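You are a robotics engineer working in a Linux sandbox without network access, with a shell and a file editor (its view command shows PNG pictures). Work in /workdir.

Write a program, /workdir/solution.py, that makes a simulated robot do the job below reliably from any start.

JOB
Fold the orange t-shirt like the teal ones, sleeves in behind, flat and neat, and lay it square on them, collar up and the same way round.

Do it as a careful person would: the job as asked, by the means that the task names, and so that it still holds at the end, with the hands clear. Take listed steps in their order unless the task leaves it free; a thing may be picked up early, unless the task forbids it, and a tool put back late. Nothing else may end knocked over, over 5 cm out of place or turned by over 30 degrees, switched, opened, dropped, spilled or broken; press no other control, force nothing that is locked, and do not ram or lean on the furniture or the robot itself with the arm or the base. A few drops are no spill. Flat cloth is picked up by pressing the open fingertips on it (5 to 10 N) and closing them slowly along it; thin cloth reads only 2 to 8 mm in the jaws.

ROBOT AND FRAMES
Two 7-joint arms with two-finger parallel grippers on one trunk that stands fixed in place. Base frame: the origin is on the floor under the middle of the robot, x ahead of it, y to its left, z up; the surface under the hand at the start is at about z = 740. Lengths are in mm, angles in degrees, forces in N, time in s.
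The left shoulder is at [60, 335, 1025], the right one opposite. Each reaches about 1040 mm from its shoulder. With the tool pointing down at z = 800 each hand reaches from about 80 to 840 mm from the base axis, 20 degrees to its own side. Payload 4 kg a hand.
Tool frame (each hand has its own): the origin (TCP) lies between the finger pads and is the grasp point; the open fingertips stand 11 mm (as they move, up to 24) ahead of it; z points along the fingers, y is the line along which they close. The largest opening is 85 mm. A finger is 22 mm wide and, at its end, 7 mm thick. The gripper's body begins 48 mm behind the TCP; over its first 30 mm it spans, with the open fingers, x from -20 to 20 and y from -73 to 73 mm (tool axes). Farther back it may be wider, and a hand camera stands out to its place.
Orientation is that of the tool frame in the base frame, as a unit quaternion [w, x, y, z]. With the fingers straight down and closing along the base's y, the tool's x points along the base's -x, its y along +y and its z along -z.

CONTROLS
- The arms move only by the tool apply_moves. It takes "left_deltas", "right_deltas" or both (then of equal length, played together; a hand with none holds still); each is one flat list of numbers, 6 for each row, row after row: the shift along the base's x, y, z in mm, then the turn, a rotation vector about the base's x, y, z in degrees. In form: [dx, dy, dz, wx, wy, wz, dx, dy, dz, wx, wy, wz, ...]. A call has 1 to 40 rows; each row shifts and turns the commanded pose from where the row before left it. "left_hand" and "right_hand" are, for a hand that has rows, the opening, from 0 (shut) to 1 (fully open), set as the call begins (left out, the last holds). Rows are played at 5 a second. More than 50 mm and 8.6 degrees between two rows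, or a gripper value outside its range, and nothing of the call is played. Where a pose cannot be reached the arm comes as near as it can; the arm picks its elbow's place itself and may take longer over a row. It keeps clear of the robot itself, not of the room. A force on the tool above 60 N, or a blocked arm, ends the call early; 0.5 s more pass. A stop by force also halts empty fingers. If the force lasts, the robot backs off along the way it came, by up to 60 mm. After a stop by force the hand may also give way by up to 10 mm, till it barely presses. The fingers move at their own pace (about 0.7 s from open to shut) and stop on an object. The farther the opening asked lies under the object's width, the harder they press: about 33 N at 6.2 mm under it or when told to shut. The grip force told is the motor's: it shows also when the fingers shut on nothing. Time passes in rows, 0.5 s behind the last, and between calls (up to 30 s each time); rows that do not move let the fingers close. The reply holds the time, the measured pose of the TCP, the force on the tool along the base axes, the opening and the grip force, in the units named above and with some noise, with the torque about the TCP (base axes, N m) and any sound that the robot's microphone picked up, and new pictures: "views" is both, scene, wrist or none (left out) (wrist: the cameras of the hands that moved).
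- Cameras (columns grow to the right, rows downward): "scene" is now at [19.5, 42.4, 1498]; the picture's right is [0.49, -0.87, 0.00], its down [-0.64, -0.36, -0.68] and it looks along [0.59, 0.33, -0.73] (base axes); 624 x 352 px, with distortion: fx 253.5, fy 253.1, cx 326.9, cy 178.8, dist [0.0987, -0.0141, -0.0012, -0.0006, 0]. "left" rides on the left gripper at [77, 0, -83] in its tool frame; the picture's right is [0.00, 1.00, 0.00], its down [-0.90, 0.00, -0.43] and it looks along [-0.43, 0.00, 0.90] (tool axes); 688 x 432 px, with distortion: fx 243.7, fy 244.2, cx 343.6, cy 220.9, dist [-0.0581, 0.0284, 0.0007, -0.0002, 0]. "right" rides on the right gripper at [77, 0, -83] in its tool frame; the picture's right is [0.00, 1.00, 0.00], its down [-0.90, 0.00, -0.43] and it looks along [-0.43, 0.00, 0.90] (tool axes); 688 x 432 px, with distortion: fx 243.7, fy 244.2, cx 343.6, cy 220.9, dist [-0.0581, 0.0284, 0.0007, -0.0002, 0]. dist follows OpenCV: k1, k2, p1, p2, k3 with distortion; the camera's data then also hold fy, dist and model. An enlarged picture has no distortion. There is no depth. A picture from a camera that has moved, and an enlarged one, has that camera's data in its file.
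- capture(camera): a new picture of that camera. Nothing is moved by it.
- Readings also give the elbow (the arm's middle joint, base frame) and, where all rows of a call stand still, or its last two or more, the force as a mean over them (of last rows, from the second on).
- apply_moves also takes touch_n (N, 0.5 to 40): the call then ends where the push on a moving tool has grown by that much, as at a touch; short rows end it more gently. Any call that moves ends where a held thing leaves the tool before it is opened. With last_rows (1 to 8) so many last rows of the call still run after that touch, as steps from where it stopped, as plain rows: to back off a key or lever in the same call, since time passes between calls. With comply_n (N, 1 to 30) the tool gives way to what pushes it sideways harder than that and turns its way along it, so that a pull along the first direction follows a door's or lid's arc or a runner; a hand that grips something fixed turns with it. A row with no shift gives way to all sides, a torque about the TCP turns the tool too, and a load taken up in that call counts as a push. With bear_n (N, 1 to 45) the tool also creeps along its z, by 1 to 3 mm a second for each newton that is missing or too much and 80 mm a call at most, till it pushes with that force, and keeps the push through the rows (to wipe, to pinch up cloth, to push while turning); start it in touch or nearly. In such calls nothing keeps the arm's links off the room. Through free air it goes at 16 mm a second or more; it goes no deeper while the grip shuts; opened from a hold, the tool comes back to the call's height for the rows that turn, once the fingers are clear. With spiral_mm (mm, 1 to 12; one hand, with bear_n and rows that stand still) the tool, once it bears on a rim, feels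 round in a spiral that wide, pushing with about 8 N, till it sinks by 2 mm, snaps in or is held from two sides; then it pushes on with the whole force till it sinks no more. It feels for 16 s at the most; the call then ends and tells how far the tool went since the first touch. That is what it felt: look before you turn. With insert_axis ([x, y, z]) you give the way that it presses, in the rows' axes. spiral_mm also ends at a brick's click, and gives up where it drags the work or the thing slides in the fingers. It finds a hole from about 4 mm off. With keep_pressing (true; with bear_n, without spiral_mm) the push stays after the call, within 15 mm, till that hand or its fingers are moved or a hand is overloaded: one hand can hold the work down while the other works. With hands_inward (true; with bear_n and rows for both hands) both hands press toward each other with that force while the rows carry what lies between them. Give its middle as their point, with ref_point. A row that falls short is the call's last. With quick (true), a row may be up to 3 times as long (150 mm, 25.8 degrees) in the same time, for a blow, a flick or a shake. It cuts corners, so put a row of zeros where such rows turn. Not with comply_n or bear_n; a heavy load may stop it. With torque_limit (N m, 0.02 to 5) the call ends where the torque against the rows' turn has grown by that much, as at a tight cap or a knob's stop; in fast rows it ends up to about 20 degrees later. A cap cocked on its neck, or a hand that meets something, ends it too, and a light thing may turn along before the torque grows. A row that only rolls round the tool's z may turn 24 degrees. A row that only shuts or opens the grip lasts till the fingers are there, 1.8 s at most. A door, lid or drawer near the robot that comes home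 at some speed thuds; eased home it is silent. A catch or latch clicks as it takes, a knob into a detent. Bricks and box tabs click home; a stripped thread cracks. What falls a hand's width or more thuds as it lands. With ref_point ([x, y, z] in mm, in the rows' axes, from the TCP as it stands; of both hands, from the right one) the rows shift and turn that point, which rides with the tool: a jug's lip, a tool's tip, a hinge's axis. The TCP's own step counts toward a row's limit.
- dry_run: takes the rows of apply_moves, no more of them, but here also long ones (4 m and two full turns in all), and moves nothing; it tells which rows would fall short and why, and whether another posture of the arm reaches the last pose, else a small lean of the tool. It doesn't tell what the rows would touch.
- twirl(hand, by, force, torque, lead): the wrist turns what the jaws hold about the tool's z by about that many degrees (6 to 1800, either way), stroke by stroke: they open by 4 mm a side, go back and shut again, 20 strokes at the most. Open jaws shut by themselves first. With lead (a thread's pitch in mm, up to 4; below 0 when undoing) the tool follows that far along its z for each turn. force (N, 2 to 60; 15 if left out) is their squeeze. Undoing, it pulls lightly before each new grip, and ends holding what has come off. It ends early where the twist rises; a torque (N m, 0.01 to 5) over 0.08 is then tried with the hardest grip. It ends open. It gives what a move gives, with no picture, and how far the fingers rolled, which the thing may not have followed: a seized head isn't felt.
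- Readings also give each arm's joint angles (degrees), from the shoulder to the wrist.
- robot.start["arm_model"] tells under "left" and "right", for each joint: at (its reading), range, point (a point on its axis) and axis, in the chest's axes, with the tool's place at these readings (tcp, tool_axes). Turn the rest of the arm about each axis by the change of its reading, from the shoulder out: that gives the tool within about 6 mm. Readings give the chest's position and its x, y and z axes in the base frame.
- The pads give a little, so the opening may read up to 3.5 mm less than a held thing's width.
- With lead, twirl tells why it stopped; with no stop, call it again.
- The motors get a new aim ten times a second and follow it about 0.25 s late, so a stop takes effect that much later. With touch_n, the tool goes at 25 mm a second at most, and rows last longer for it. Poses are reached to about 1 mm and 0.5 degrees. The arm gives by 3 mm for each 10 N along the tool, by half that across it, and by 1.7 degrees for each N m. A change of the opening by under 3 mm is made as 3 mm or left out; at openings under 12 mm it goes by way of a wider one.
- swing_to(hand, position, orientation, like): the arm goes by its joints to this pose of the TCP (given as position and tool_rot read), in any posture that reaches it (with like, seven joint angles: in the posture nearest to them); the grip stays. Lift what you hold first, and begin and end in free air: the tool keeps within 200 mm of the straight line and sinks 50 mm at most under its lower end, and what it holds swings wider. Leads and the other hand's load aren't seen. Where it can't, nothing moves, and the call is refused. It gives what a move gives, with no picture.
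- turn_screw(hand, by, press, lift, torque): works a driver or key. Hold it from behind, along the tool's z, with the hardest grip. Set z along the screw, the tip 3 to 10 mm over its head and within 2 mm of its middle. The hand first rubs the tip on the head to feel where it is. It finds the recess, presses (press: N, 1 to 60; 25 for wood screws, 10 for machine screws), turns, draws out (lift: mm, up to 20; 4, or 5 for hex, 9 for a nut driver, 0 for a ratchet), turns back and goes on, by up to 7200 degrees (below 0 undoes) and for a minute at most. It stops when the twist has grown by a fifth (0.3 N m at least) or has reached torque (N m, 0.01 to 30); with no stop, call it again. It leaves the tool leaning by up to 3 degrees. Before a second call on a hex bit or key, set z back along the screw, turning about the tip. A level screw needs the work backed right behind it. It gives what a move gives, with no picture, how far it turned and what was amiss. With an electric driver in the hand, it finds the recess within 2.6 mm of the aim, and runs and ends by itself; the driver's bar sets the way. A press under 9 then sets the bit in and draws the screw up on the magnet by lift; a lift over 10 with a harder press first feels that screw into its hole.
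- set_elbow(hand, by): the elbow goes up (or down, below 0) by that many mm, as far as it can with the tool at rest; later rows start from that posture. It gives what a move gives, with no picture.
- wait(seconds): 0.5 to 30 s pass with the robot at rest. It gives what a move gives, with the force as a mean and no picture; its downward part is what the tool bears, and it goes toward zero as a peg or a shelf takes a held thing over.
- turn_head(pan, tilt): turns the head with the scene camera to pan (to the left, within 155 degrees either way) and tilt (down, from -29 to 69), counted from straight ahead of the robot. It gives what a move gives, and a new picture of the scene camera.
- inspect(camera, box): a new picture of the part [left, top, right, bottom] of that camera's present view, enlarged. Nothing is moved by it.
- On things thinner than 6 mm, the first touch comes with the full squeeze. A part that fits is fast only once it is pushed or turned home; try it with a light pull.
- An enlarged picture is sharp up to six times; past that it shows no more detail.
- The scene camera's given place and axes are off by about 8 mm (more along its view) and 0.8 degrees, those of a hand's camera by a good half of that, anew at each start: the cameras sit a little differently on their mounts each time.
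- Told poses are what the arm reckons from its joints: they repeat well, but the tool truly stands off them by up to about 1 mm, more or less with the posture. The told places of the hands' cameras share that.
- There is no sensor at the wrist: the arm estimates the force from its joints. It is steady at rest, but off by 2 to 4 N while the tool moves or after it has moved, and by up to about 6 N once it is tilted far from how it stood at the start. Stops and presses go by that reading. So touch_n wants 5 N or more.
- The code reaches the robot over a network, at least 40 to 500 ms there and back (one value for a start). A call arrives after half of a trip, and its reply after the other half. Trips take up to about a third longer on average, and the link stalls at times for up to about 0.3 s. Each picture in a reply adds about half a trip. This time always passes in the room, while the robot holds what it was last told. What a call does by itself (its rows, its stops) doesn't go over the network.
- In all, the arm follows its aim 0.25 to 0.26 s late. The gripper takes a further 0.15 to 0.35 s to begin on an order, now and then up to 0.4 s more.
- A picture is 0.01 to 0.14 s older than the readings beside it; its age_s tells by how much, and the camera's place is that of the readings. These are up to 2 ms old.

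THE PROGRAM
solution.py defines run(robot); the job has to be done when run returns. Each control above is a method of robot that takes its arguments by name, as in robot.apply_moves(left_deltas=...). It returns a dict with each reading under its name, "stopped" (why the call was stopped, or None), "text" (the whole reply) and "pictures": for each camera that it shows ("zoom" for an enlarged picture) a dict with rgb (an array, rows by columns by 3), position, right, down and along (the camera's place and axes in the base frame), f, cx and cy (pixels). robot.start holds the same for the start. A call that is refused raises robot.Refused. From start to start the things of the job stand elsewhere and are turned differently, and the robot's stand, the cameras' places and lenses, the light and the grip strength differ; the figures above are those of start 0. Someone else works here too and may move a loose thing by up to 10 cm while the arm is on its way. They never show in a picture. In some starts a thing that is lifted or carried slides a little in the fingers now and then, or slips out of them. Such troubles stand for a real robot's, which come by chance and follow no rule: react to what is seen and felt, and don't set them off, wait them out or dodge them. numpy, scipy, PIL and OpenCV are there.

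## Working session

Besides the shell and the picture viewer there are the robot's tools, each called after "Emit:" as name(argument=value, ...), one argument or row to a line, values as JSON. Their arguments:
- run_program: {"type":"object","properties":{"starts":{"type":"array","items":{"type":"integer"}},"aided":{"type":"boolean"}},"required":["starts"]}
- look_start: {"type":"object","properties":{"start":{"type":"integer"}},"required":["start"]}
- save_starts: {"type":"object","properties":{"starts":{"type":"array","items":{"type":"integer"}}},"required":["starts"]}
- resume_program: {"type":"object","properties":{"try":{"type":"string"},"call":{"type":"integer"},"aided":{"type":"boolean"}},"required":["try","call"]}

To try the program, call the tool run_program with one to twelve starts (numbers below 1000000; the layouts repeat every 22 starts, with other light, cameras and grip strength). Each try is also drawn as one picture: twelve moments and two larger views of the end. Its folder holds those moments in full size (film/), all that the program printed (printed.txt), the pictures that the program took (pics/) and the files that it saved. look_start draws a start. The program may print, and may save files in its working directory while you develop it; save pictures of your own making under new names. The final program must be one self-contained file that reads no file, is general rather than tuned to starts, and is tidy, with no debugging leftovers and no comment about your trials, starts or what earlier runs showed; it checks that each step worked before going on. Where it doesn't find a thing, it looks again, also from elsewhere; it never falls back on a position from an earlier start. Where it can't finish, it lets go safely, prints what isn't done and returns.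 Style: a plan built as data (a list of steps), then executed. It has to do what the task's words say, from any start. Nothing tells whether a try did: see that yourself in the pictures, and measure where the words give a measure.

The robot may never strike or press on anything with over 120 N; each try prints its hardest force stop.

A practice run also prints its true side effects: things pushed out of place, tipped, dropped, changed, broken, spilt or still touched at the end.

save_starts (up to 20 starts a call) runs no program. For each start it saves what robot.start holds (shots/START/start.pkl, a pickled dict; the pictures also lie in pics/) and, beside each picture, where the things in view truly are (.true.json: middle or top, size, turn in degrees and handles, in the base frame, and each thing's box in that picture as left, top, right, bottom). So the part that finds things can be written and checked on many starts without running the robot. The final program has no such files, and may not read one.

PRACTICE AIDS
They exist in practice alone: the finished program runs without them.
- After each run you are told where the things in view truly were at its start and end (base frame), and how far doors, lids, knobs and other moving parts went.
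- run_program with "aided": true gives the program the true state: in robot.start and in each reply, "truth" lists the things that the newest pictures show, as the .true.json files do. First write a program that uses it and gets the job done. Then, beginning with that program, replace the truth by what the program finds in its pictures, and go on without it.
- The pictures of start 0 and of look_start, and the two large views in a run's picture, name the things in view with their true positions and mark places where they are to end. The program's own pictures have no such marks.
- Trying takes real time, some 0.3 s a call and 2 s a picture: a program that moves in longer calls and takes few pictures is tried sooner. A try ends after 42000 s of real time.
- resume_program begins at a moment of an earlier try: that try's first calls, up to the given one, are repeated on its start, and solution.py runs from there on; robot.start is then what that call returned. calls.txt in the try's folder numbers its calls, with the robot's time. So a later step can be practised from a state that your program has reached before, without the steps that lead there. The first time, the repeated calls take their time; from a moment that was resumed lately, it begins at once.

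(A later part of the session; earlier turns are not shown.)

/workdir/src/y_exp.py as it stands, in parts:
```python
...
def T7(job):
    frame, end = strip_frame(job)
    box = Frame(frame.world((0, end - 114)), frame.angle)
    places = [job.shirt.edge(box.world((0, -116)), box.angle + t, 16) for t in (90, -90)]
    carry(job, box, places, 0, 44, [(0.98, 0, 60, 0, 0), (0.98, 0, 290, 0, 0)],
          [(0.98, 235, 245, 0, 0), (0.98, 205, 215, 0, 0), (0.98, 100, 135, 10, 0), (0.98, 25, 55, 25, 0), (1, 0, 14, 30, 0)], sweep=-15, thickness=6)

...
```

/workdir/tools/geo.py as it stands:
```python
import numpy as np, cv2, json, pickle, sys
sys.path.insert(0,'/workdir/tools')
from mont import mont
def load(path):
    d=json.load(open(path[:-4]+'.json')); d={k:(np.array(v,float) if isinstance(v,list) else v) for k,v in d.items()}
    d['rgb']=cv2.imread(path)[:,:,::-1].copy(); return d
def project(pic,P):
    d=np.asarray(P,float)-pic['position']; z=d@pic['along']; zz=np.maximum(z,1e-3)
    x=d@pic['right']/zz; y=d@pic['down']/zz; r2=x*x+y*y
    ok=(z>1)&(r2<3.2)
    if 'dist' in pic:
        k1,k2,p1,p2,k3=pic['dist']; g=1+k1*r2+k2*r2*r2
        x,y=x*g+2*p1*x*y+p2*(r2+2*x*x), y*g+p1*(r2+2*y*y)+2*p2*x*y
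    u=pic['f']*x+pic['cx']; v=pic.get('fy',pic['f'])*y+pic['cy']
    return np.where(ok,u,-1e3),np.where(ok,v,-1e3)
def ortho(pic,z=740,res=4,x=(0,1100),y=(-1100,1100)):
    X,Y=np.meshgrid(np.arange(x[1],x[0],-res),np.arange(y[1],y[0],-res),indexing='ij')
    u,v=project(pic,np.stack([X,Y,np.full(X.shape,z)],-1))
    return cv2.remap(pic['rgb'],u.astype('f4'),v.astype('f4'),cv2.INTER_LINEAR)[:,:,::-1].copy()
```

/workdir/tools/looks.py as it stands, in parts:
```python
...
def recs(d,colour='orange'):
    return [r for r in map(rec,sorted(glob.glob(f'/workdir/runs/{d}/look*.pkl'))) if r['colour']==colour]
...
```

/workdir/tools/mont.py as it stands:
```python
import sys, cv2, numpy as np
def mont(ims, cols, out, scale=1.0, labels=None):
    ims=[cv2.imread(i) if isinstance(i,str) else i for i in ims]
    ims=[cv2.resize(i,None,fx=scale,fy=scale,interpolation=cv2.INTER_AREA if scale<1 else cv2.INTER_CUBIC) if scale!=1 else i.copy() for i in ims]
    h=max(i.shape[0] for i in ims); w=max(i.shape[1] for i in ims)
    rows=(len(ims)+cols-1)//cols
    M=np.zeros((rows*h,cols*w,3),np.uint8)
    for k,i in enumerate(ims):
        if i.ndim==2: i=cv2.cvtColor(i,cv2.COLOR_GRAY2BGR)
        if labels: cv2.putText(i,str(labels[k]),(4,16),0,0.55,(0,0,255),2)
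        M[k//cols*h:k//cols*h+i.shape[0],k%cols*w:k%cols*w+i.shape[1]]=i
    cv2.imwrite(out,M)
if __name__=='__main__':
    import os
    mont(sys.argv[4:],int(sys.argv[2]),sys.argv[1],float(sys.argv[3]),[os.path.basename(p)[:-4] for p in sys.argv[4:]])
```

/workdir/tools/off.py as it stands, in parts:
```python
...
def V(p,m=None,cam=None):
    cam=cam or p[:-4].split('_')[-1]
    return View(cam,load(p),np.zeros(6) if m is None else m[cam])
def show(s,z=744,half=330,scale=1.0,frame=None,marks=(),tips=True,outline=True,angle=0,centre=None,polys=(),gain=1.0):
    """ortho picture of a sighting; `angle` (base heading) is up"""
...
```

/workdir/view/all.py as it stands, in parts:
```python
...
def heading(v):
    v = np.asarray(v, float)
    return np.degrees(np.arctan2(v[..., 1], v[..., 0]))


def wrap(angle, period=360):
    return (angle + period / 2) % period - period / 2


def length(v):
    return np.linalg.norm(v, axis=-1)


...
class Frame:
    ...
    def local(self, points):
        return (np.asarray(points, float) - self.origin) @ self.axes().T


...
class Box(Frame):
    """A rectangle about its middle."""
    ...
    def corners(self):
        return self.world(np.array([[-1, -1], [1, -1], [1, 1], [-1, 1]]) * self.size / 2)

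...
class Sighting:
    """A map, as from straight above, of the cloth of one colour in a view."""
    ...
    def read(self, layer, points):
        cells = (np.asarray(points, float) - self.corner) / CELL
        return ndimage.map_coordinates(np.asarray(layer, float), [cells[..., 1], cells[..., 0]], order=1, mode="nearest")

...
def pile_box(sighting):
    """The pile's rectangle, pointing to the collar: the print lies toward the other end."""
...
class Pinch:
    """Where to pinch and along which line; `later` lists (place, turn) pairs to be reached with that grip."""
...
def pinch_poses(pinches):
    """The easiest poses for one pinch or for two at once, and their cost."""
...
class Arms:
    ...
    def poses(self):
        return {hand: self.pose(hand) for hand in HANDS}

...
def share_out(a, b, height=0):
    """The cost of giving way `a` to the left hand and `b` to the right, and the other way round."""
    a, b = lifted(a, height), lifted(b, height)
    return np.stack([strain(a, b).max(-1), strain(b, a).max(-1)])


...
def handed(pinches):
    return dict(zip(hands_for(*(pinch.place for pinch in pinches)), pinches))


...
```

View /workdir/view/a.png

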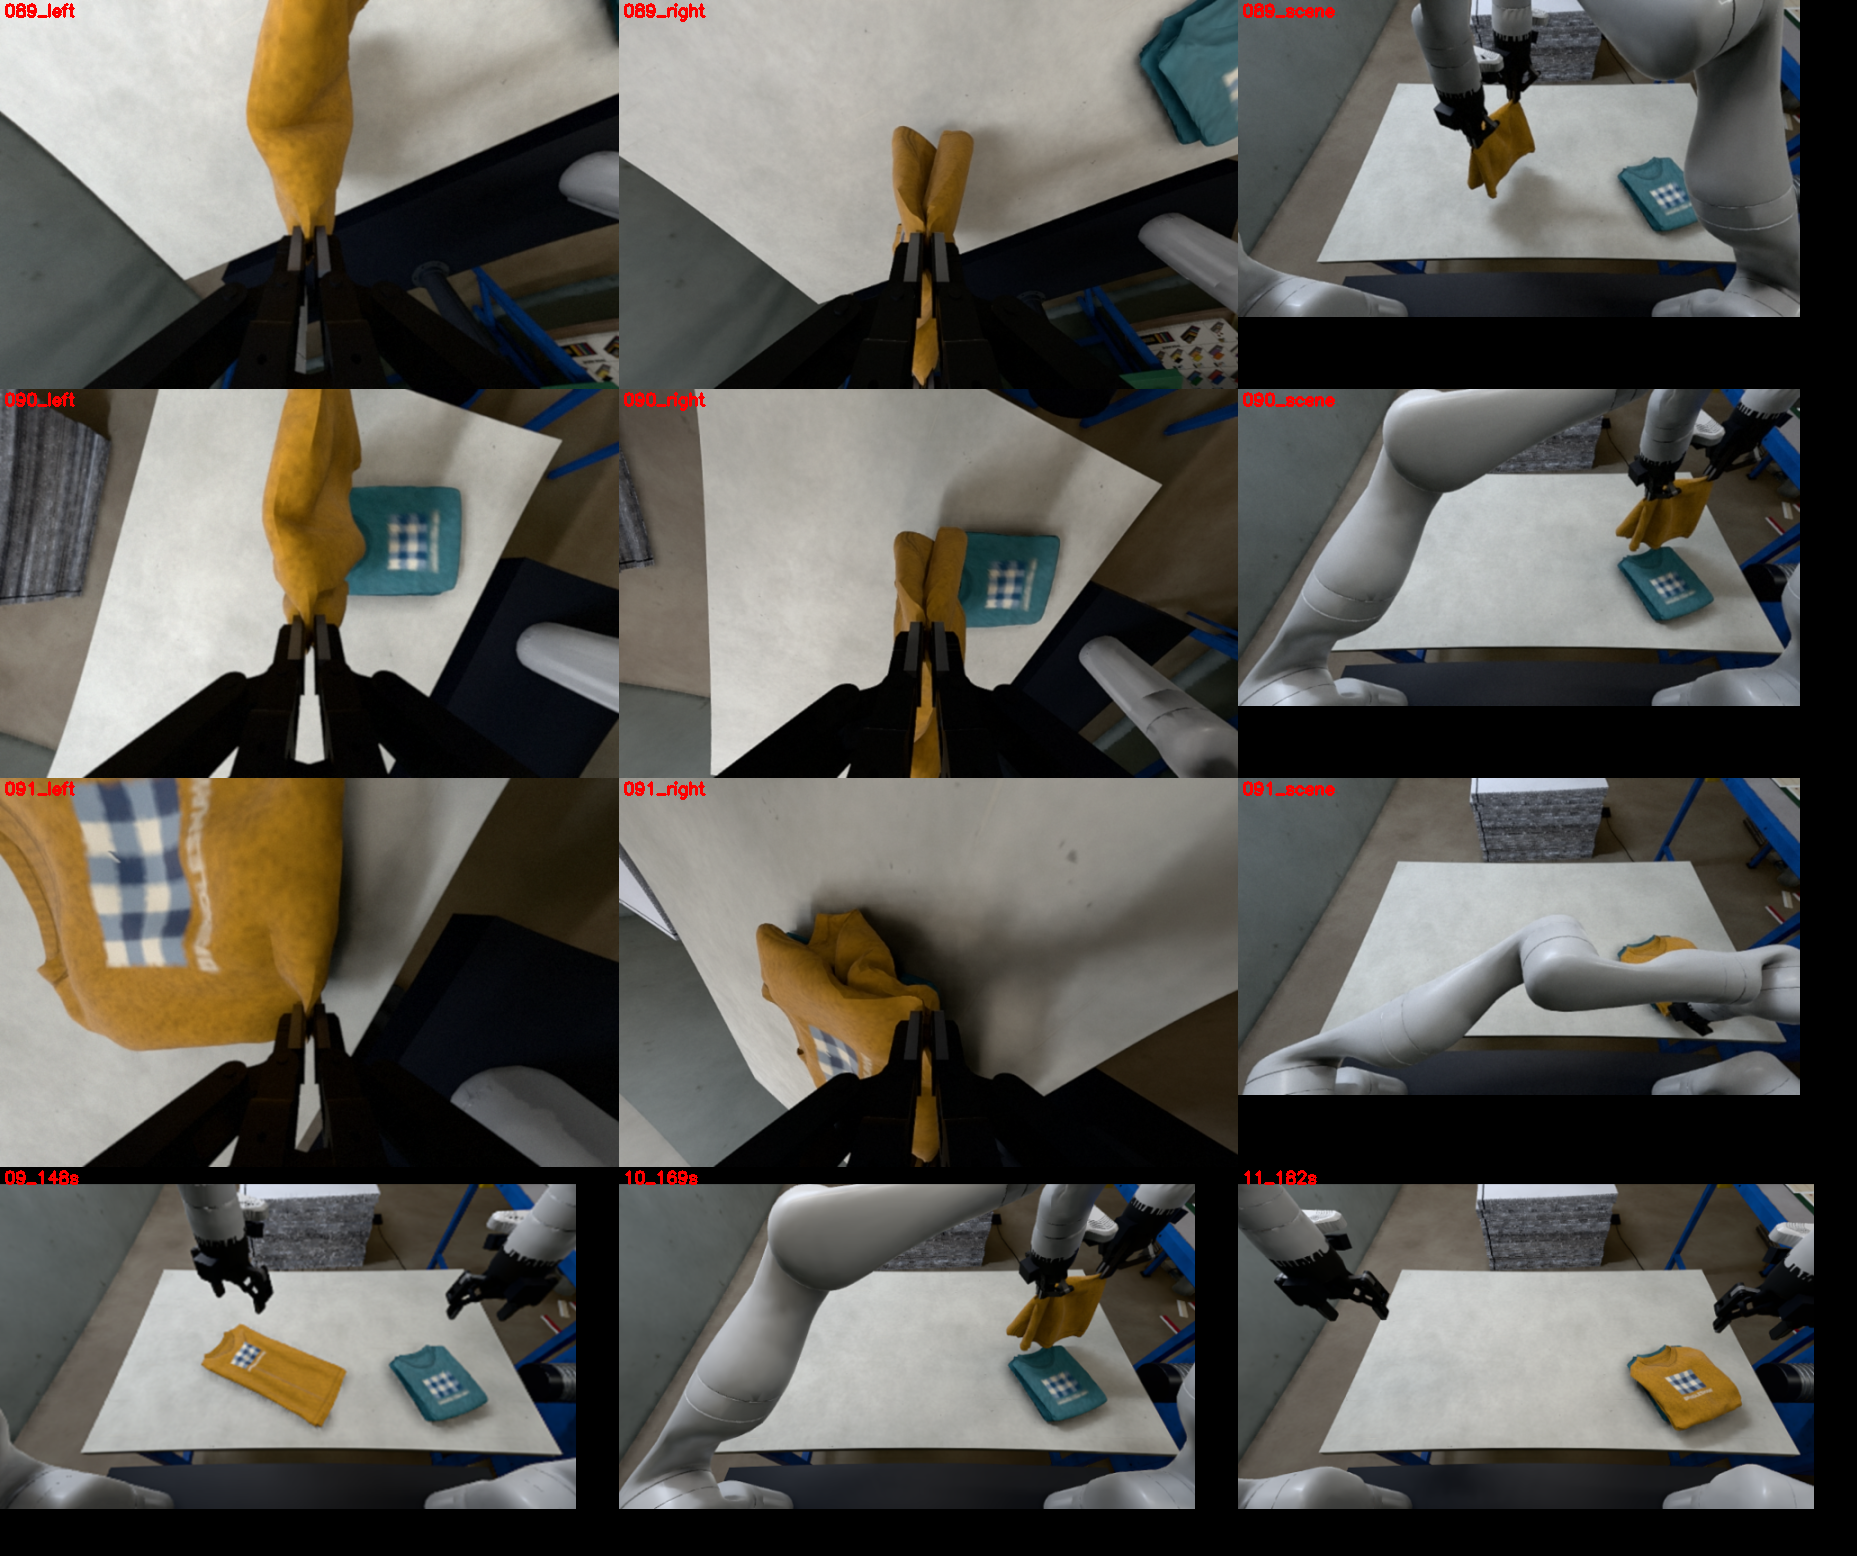

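```bash
cd /workdir
cat > /tmp/h.py <<'E'
exec(open('/workdir/tools/off.py').read())
for k in range(22):
    T=[]
    for f in glob.glob(f'/workdir/shots/{k}/pics/*.true.json'):
        t=json.load(open(f)); T+=t if isinstance(t,list) else t['things']
    o=[t for t in T if 'orange' in t['name']][0]; c=np.array(o['own_corners'])[2:,:2]
    d=pickle.load(open(f'/workdir/shots/{k}/start.pkl','rb')); d2=k+22<40 and pickle.load(open(f'/workdir/shots/{k+22}/start.pkl','rb'))
    p=handed([Pinch(x,heading(c[0]-c[1])+90,35) for x in c]); poses,cost=pinch_poses(p)
    print(k,d['head pan, tilt'],d2 and d2['head pan, tilt'],o['centre'][:2],'line',round(float(heading(c[0]-c[1]))),'flat sleeve ->',list(p)[0],round(cost,1),[round(float(length(q[4:]))) for q in poses.values()], round(float(share_out(c[:1],c[1:]).min()),1))
E
python3 /tmp/h.py; python3 tools/looks.py 012_start2 012_start4 012_start6 012_start1 012_start5 012_start13 -o survey -s 2 -H 150
```

```text
0 [29.3, 47.2] [30.9, 47.6] [577.0, 426.0] line 10 flat sleeve -> left 3.1 [0, 36] 3.3
1 [-27.5, 53.6] [-20.5, 55.0] [484.0, -248.0] line 26 flat sleeve -> right 0.2 [0, 0] 10.8
2 [-4.9, 55.3] [-2.5, 54.9] [522.0, 23.0] line 28 flat sleeve -> left 0.1 [0, 0] 0.0
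3 [-48.7, 40.5] [-24.7, 50.4] [561.0, -367.0] line 27 flat sleeve -> left 5.3 [36, 0] 2.3
4 [10.5, 55.3] [6.6, 55.5] [495.0, 115.0] line 32 flat sleeve -> left 0.1 [0, 0] 0.0
5 [0.4, 51.7] [-4.6, 51.3] [589.0, -52.0] line 11 flat sleeve -> left 0.1 [0, 0] 3.1
6 [-20.5, 58.6] [-11.6, 53.2] [544.0, -128.0] line 18 flat sleeve -> left 0.1 [0, 0] 0.6
7 [-4.2, 54.8] [-5.0, 54.3] [515.0, -30.0] line -1 flat sleeve -> right 0.1 [0, 0] 4.4
8 [-1.2, 50.9] [-8.6, 51.6] [599.0, -27.0] line 38 flat sleeve -> left 0.1 [0, 0] 0.0
9 [-31.9, 47.7] [-6.2, 51.1] [587.0, -131.0] line 9 flat sleeve -> left 0.7 [8, 8] 3.0
10 [4.8, 55.3] [2.1, 54.5] [537.0, -62.0] line -4 flat sleeve -> right 0.1 [0, 0] 4.1
11 [-25.6, 44.9] [-31.0, 44.7] [665.0, -389.0] line -162 flat sleeve -> left 7.4 [52, 0] 11.7
12 [-5.3, 54.9] [-5.3, 54.7] [521.0, -33.0] line 13 flat sleeve -> left 0.1 [0, 0] 1.4
13 [14.7, 61.9] [8.2, 62.9] [399.0, 56.0] line 22 flat sleeve -> left 0.1 [0, 0] 0.1
14 [-34.7, 53.4] [-25.0, 57.5] [424.0, -190.0] line 35 flat sleeve -> right 0.2 [0, 0] 13.9
15 [11.7, 60.0] [23.1, 60.8] [451.0, 9.0] line 5 flat sleeve -> left 0.1 [0, 0] 2.3
16 [-25.4, 48.5] [-31.4, 48.8] [579.0, -344.0] line 18 flat sleeve -> left 5.5 [32, 0] 2.6
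17 [-7.0, 56.7] [3.6, 58.7] [474.0, -55.0] line 32 flat sleeve -> left 0.1 [0, 0] 0.0
18 [-21.1, 52.3] False [628.0, -129.0] line 24 flat sleeve -> left 1.1 [12, 8] 0.5
19 [5.6, 52.9] False [558.0, 63.0] line 17 flat sleeve -> left 0.1 [0, 0] 1.4
20 [-22.2, 38.8] False [662.0, -381.0] line -156 flat sleeve -> left 8.0 [44, 0] 13.4
21 [6.8, 52.4] False [584.0, -9.0] line 12 flat sleeve -> left 0.1 [0, 0] 2.8
```

View /workdir/view/a.png

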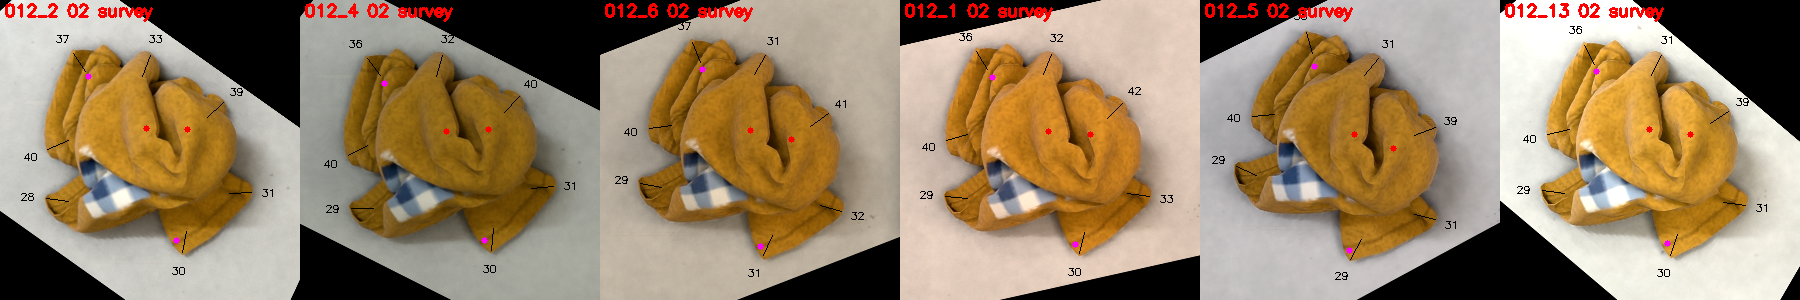

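```bash
cd /workdir && cat > /tmp/p.py <<'E'
exec(open('/workdir/tools/looks.py').read().split("if __name__")[0])
ims=[]
for d in sorted(glob.glob('runs/012_*')):
    r=recs(d[5:],'teal')[0]; t=max(r['teal'],key=lambda t:t['centre'][2]); lo=min(r['teal'],key=lambda t:t['centre'][2])
    T=Box(np.array(t['centre'][:2]),t['yaw']+90,np.array(t['size'][:2]))
    zs=[]
    for p in ['001_scene','003_scene','002_right','003_right','003_left']:
        try:
            v=V(f'{d}/pics/{p}.png',r['mounts'])
            gap=[Sighting(v,'teal',r['near'],z,200).print.mean(0)-Sighting(r['zview'],'teal',r['near'],z,200).print.mean(0) for z in (760,800)]
            sl=gap[1]-gap[0]; k=-gap[0]@sl/(sl@sl); zs.append((round(760+40*k),round(length(gap[0]+k*sl)),round(length(sl))))
        except Exception as e: zs.append(None)
    s=Sighting(r['zview'],'teal',r['near'],768); b=pile_box(s); s2=Sighting(r['zview'],'teal',r['near'],782)
    print(d[5:],'off',T.local(b.origin),round(wrap(b.angle-T.angle),1),b.size,'lower',T.local(lo['centre'][:2]),lo['yaw']-t['yaw'],'print',T.local(s2.print.mean(0)),zs)
    ims.append(show(s,768,160,2.6,angle=T.angle,centre=T.origin,polys=[T.corners()],tips=False,outline=False,gain=1.4))
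r=recs('013_start2')[-1]; T=Box(np.array([393.,-397]),22,np.array([189,229.])); s=Sighting(r['zview'],'orange',r['near'],792)
print(T.local(s.outline).min(0),T.local(s.outline).max(0),r['truth'])
ims.append(show(s,792,160,2.6,angle=T.angle,centre=T.origin,polys=[T.corners()],tips=False,outline=False,gain=1.4))
mont(ims,4,'view/a.png')
E
python3 /tmp/p.py 2>&1 | grep -v Warn
```

```text
  gap=[Sighting(v,'teal',r['near'],z,200).print.mean(0)-Sighting(r['zview'],'teal',r['near'],z,200).print.mean(0) for z in (760,800)]
  ret = um.true_divide(
012_start1 off [-1.4  3.1] 1.4 [181.  224.3] lower [-8.5 13.1] -2.0 print [  0.7 -23.2] [(777, 4, 41), (776, 3, 38), (700, 3, 12), (780, 0, 15), None]
012_start13 off [ 1.3 -0.7] 0.9 [182.  224.2] lower [-3.2  9.9] -2.0 print [  3.  -27.2] [(773, 5, 29), (774, 5, 29), (810, 0, 1), (764, 5, 12), (776, 4, 47)]
012_start2 off [ 0.7 -3.6] 0.0 [182.4 225.7] lower [-4.4 10.4] -3.0 print [  1.5 -29.2] [(777, 2, 33), (777, 1, 32), (776, 1, 9), (788, 1, 5), (755, 19, 54)]
012_start4 off [ 0.5 -0.5] 0.1 [182.9 224.2] lower [ 0.2 10.2] -3.0 print [  1.4 -25.5] [(773, 2, 33), (773, 4, 33), (779, 0, 7), (778, 3, 11), (778, 2, 48)]
012_start5 off [1.8 2.4] -0.4 [184.3 225. ] lower [-1.3  8.5] -3.0 print [  4.3 -23.2] [(776, 4, 43), (775, 5, 42), (772, 2, 22), (776, 0, 8), None]
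012_start6 off [-1.7 -1.2] -0.3 [182.5 222.4] lower [ 1.1 10.1] -3.0 print [ -0.5 -26.6] [(776, 5, 41), (775, 7, 39), (774, 3, 17), (755, 0, 5), (746, 16, 53)]
[-116.9 -145.4] [115.9  90.2] {'name': 'orange t-shirt', 'centre': [359.0, -410.0, 794.0], 'corners': [[238.0, -353.0, 781.0], [308.0, -531.0, 791.0], [492.0, -470.0, 777.0], [426.0, -276.0, 784.0]], 'top_z': 819.0, 'own_corners': [[408.0, -320.0, 789.0], [444.0, -498.0, 743.0], [433.0, -406.0, 783.0], [394.0, -380.0, 785.0]], 'lies_open': 0.33, 'neck': [463.0, -354.0, 783.0]}
```

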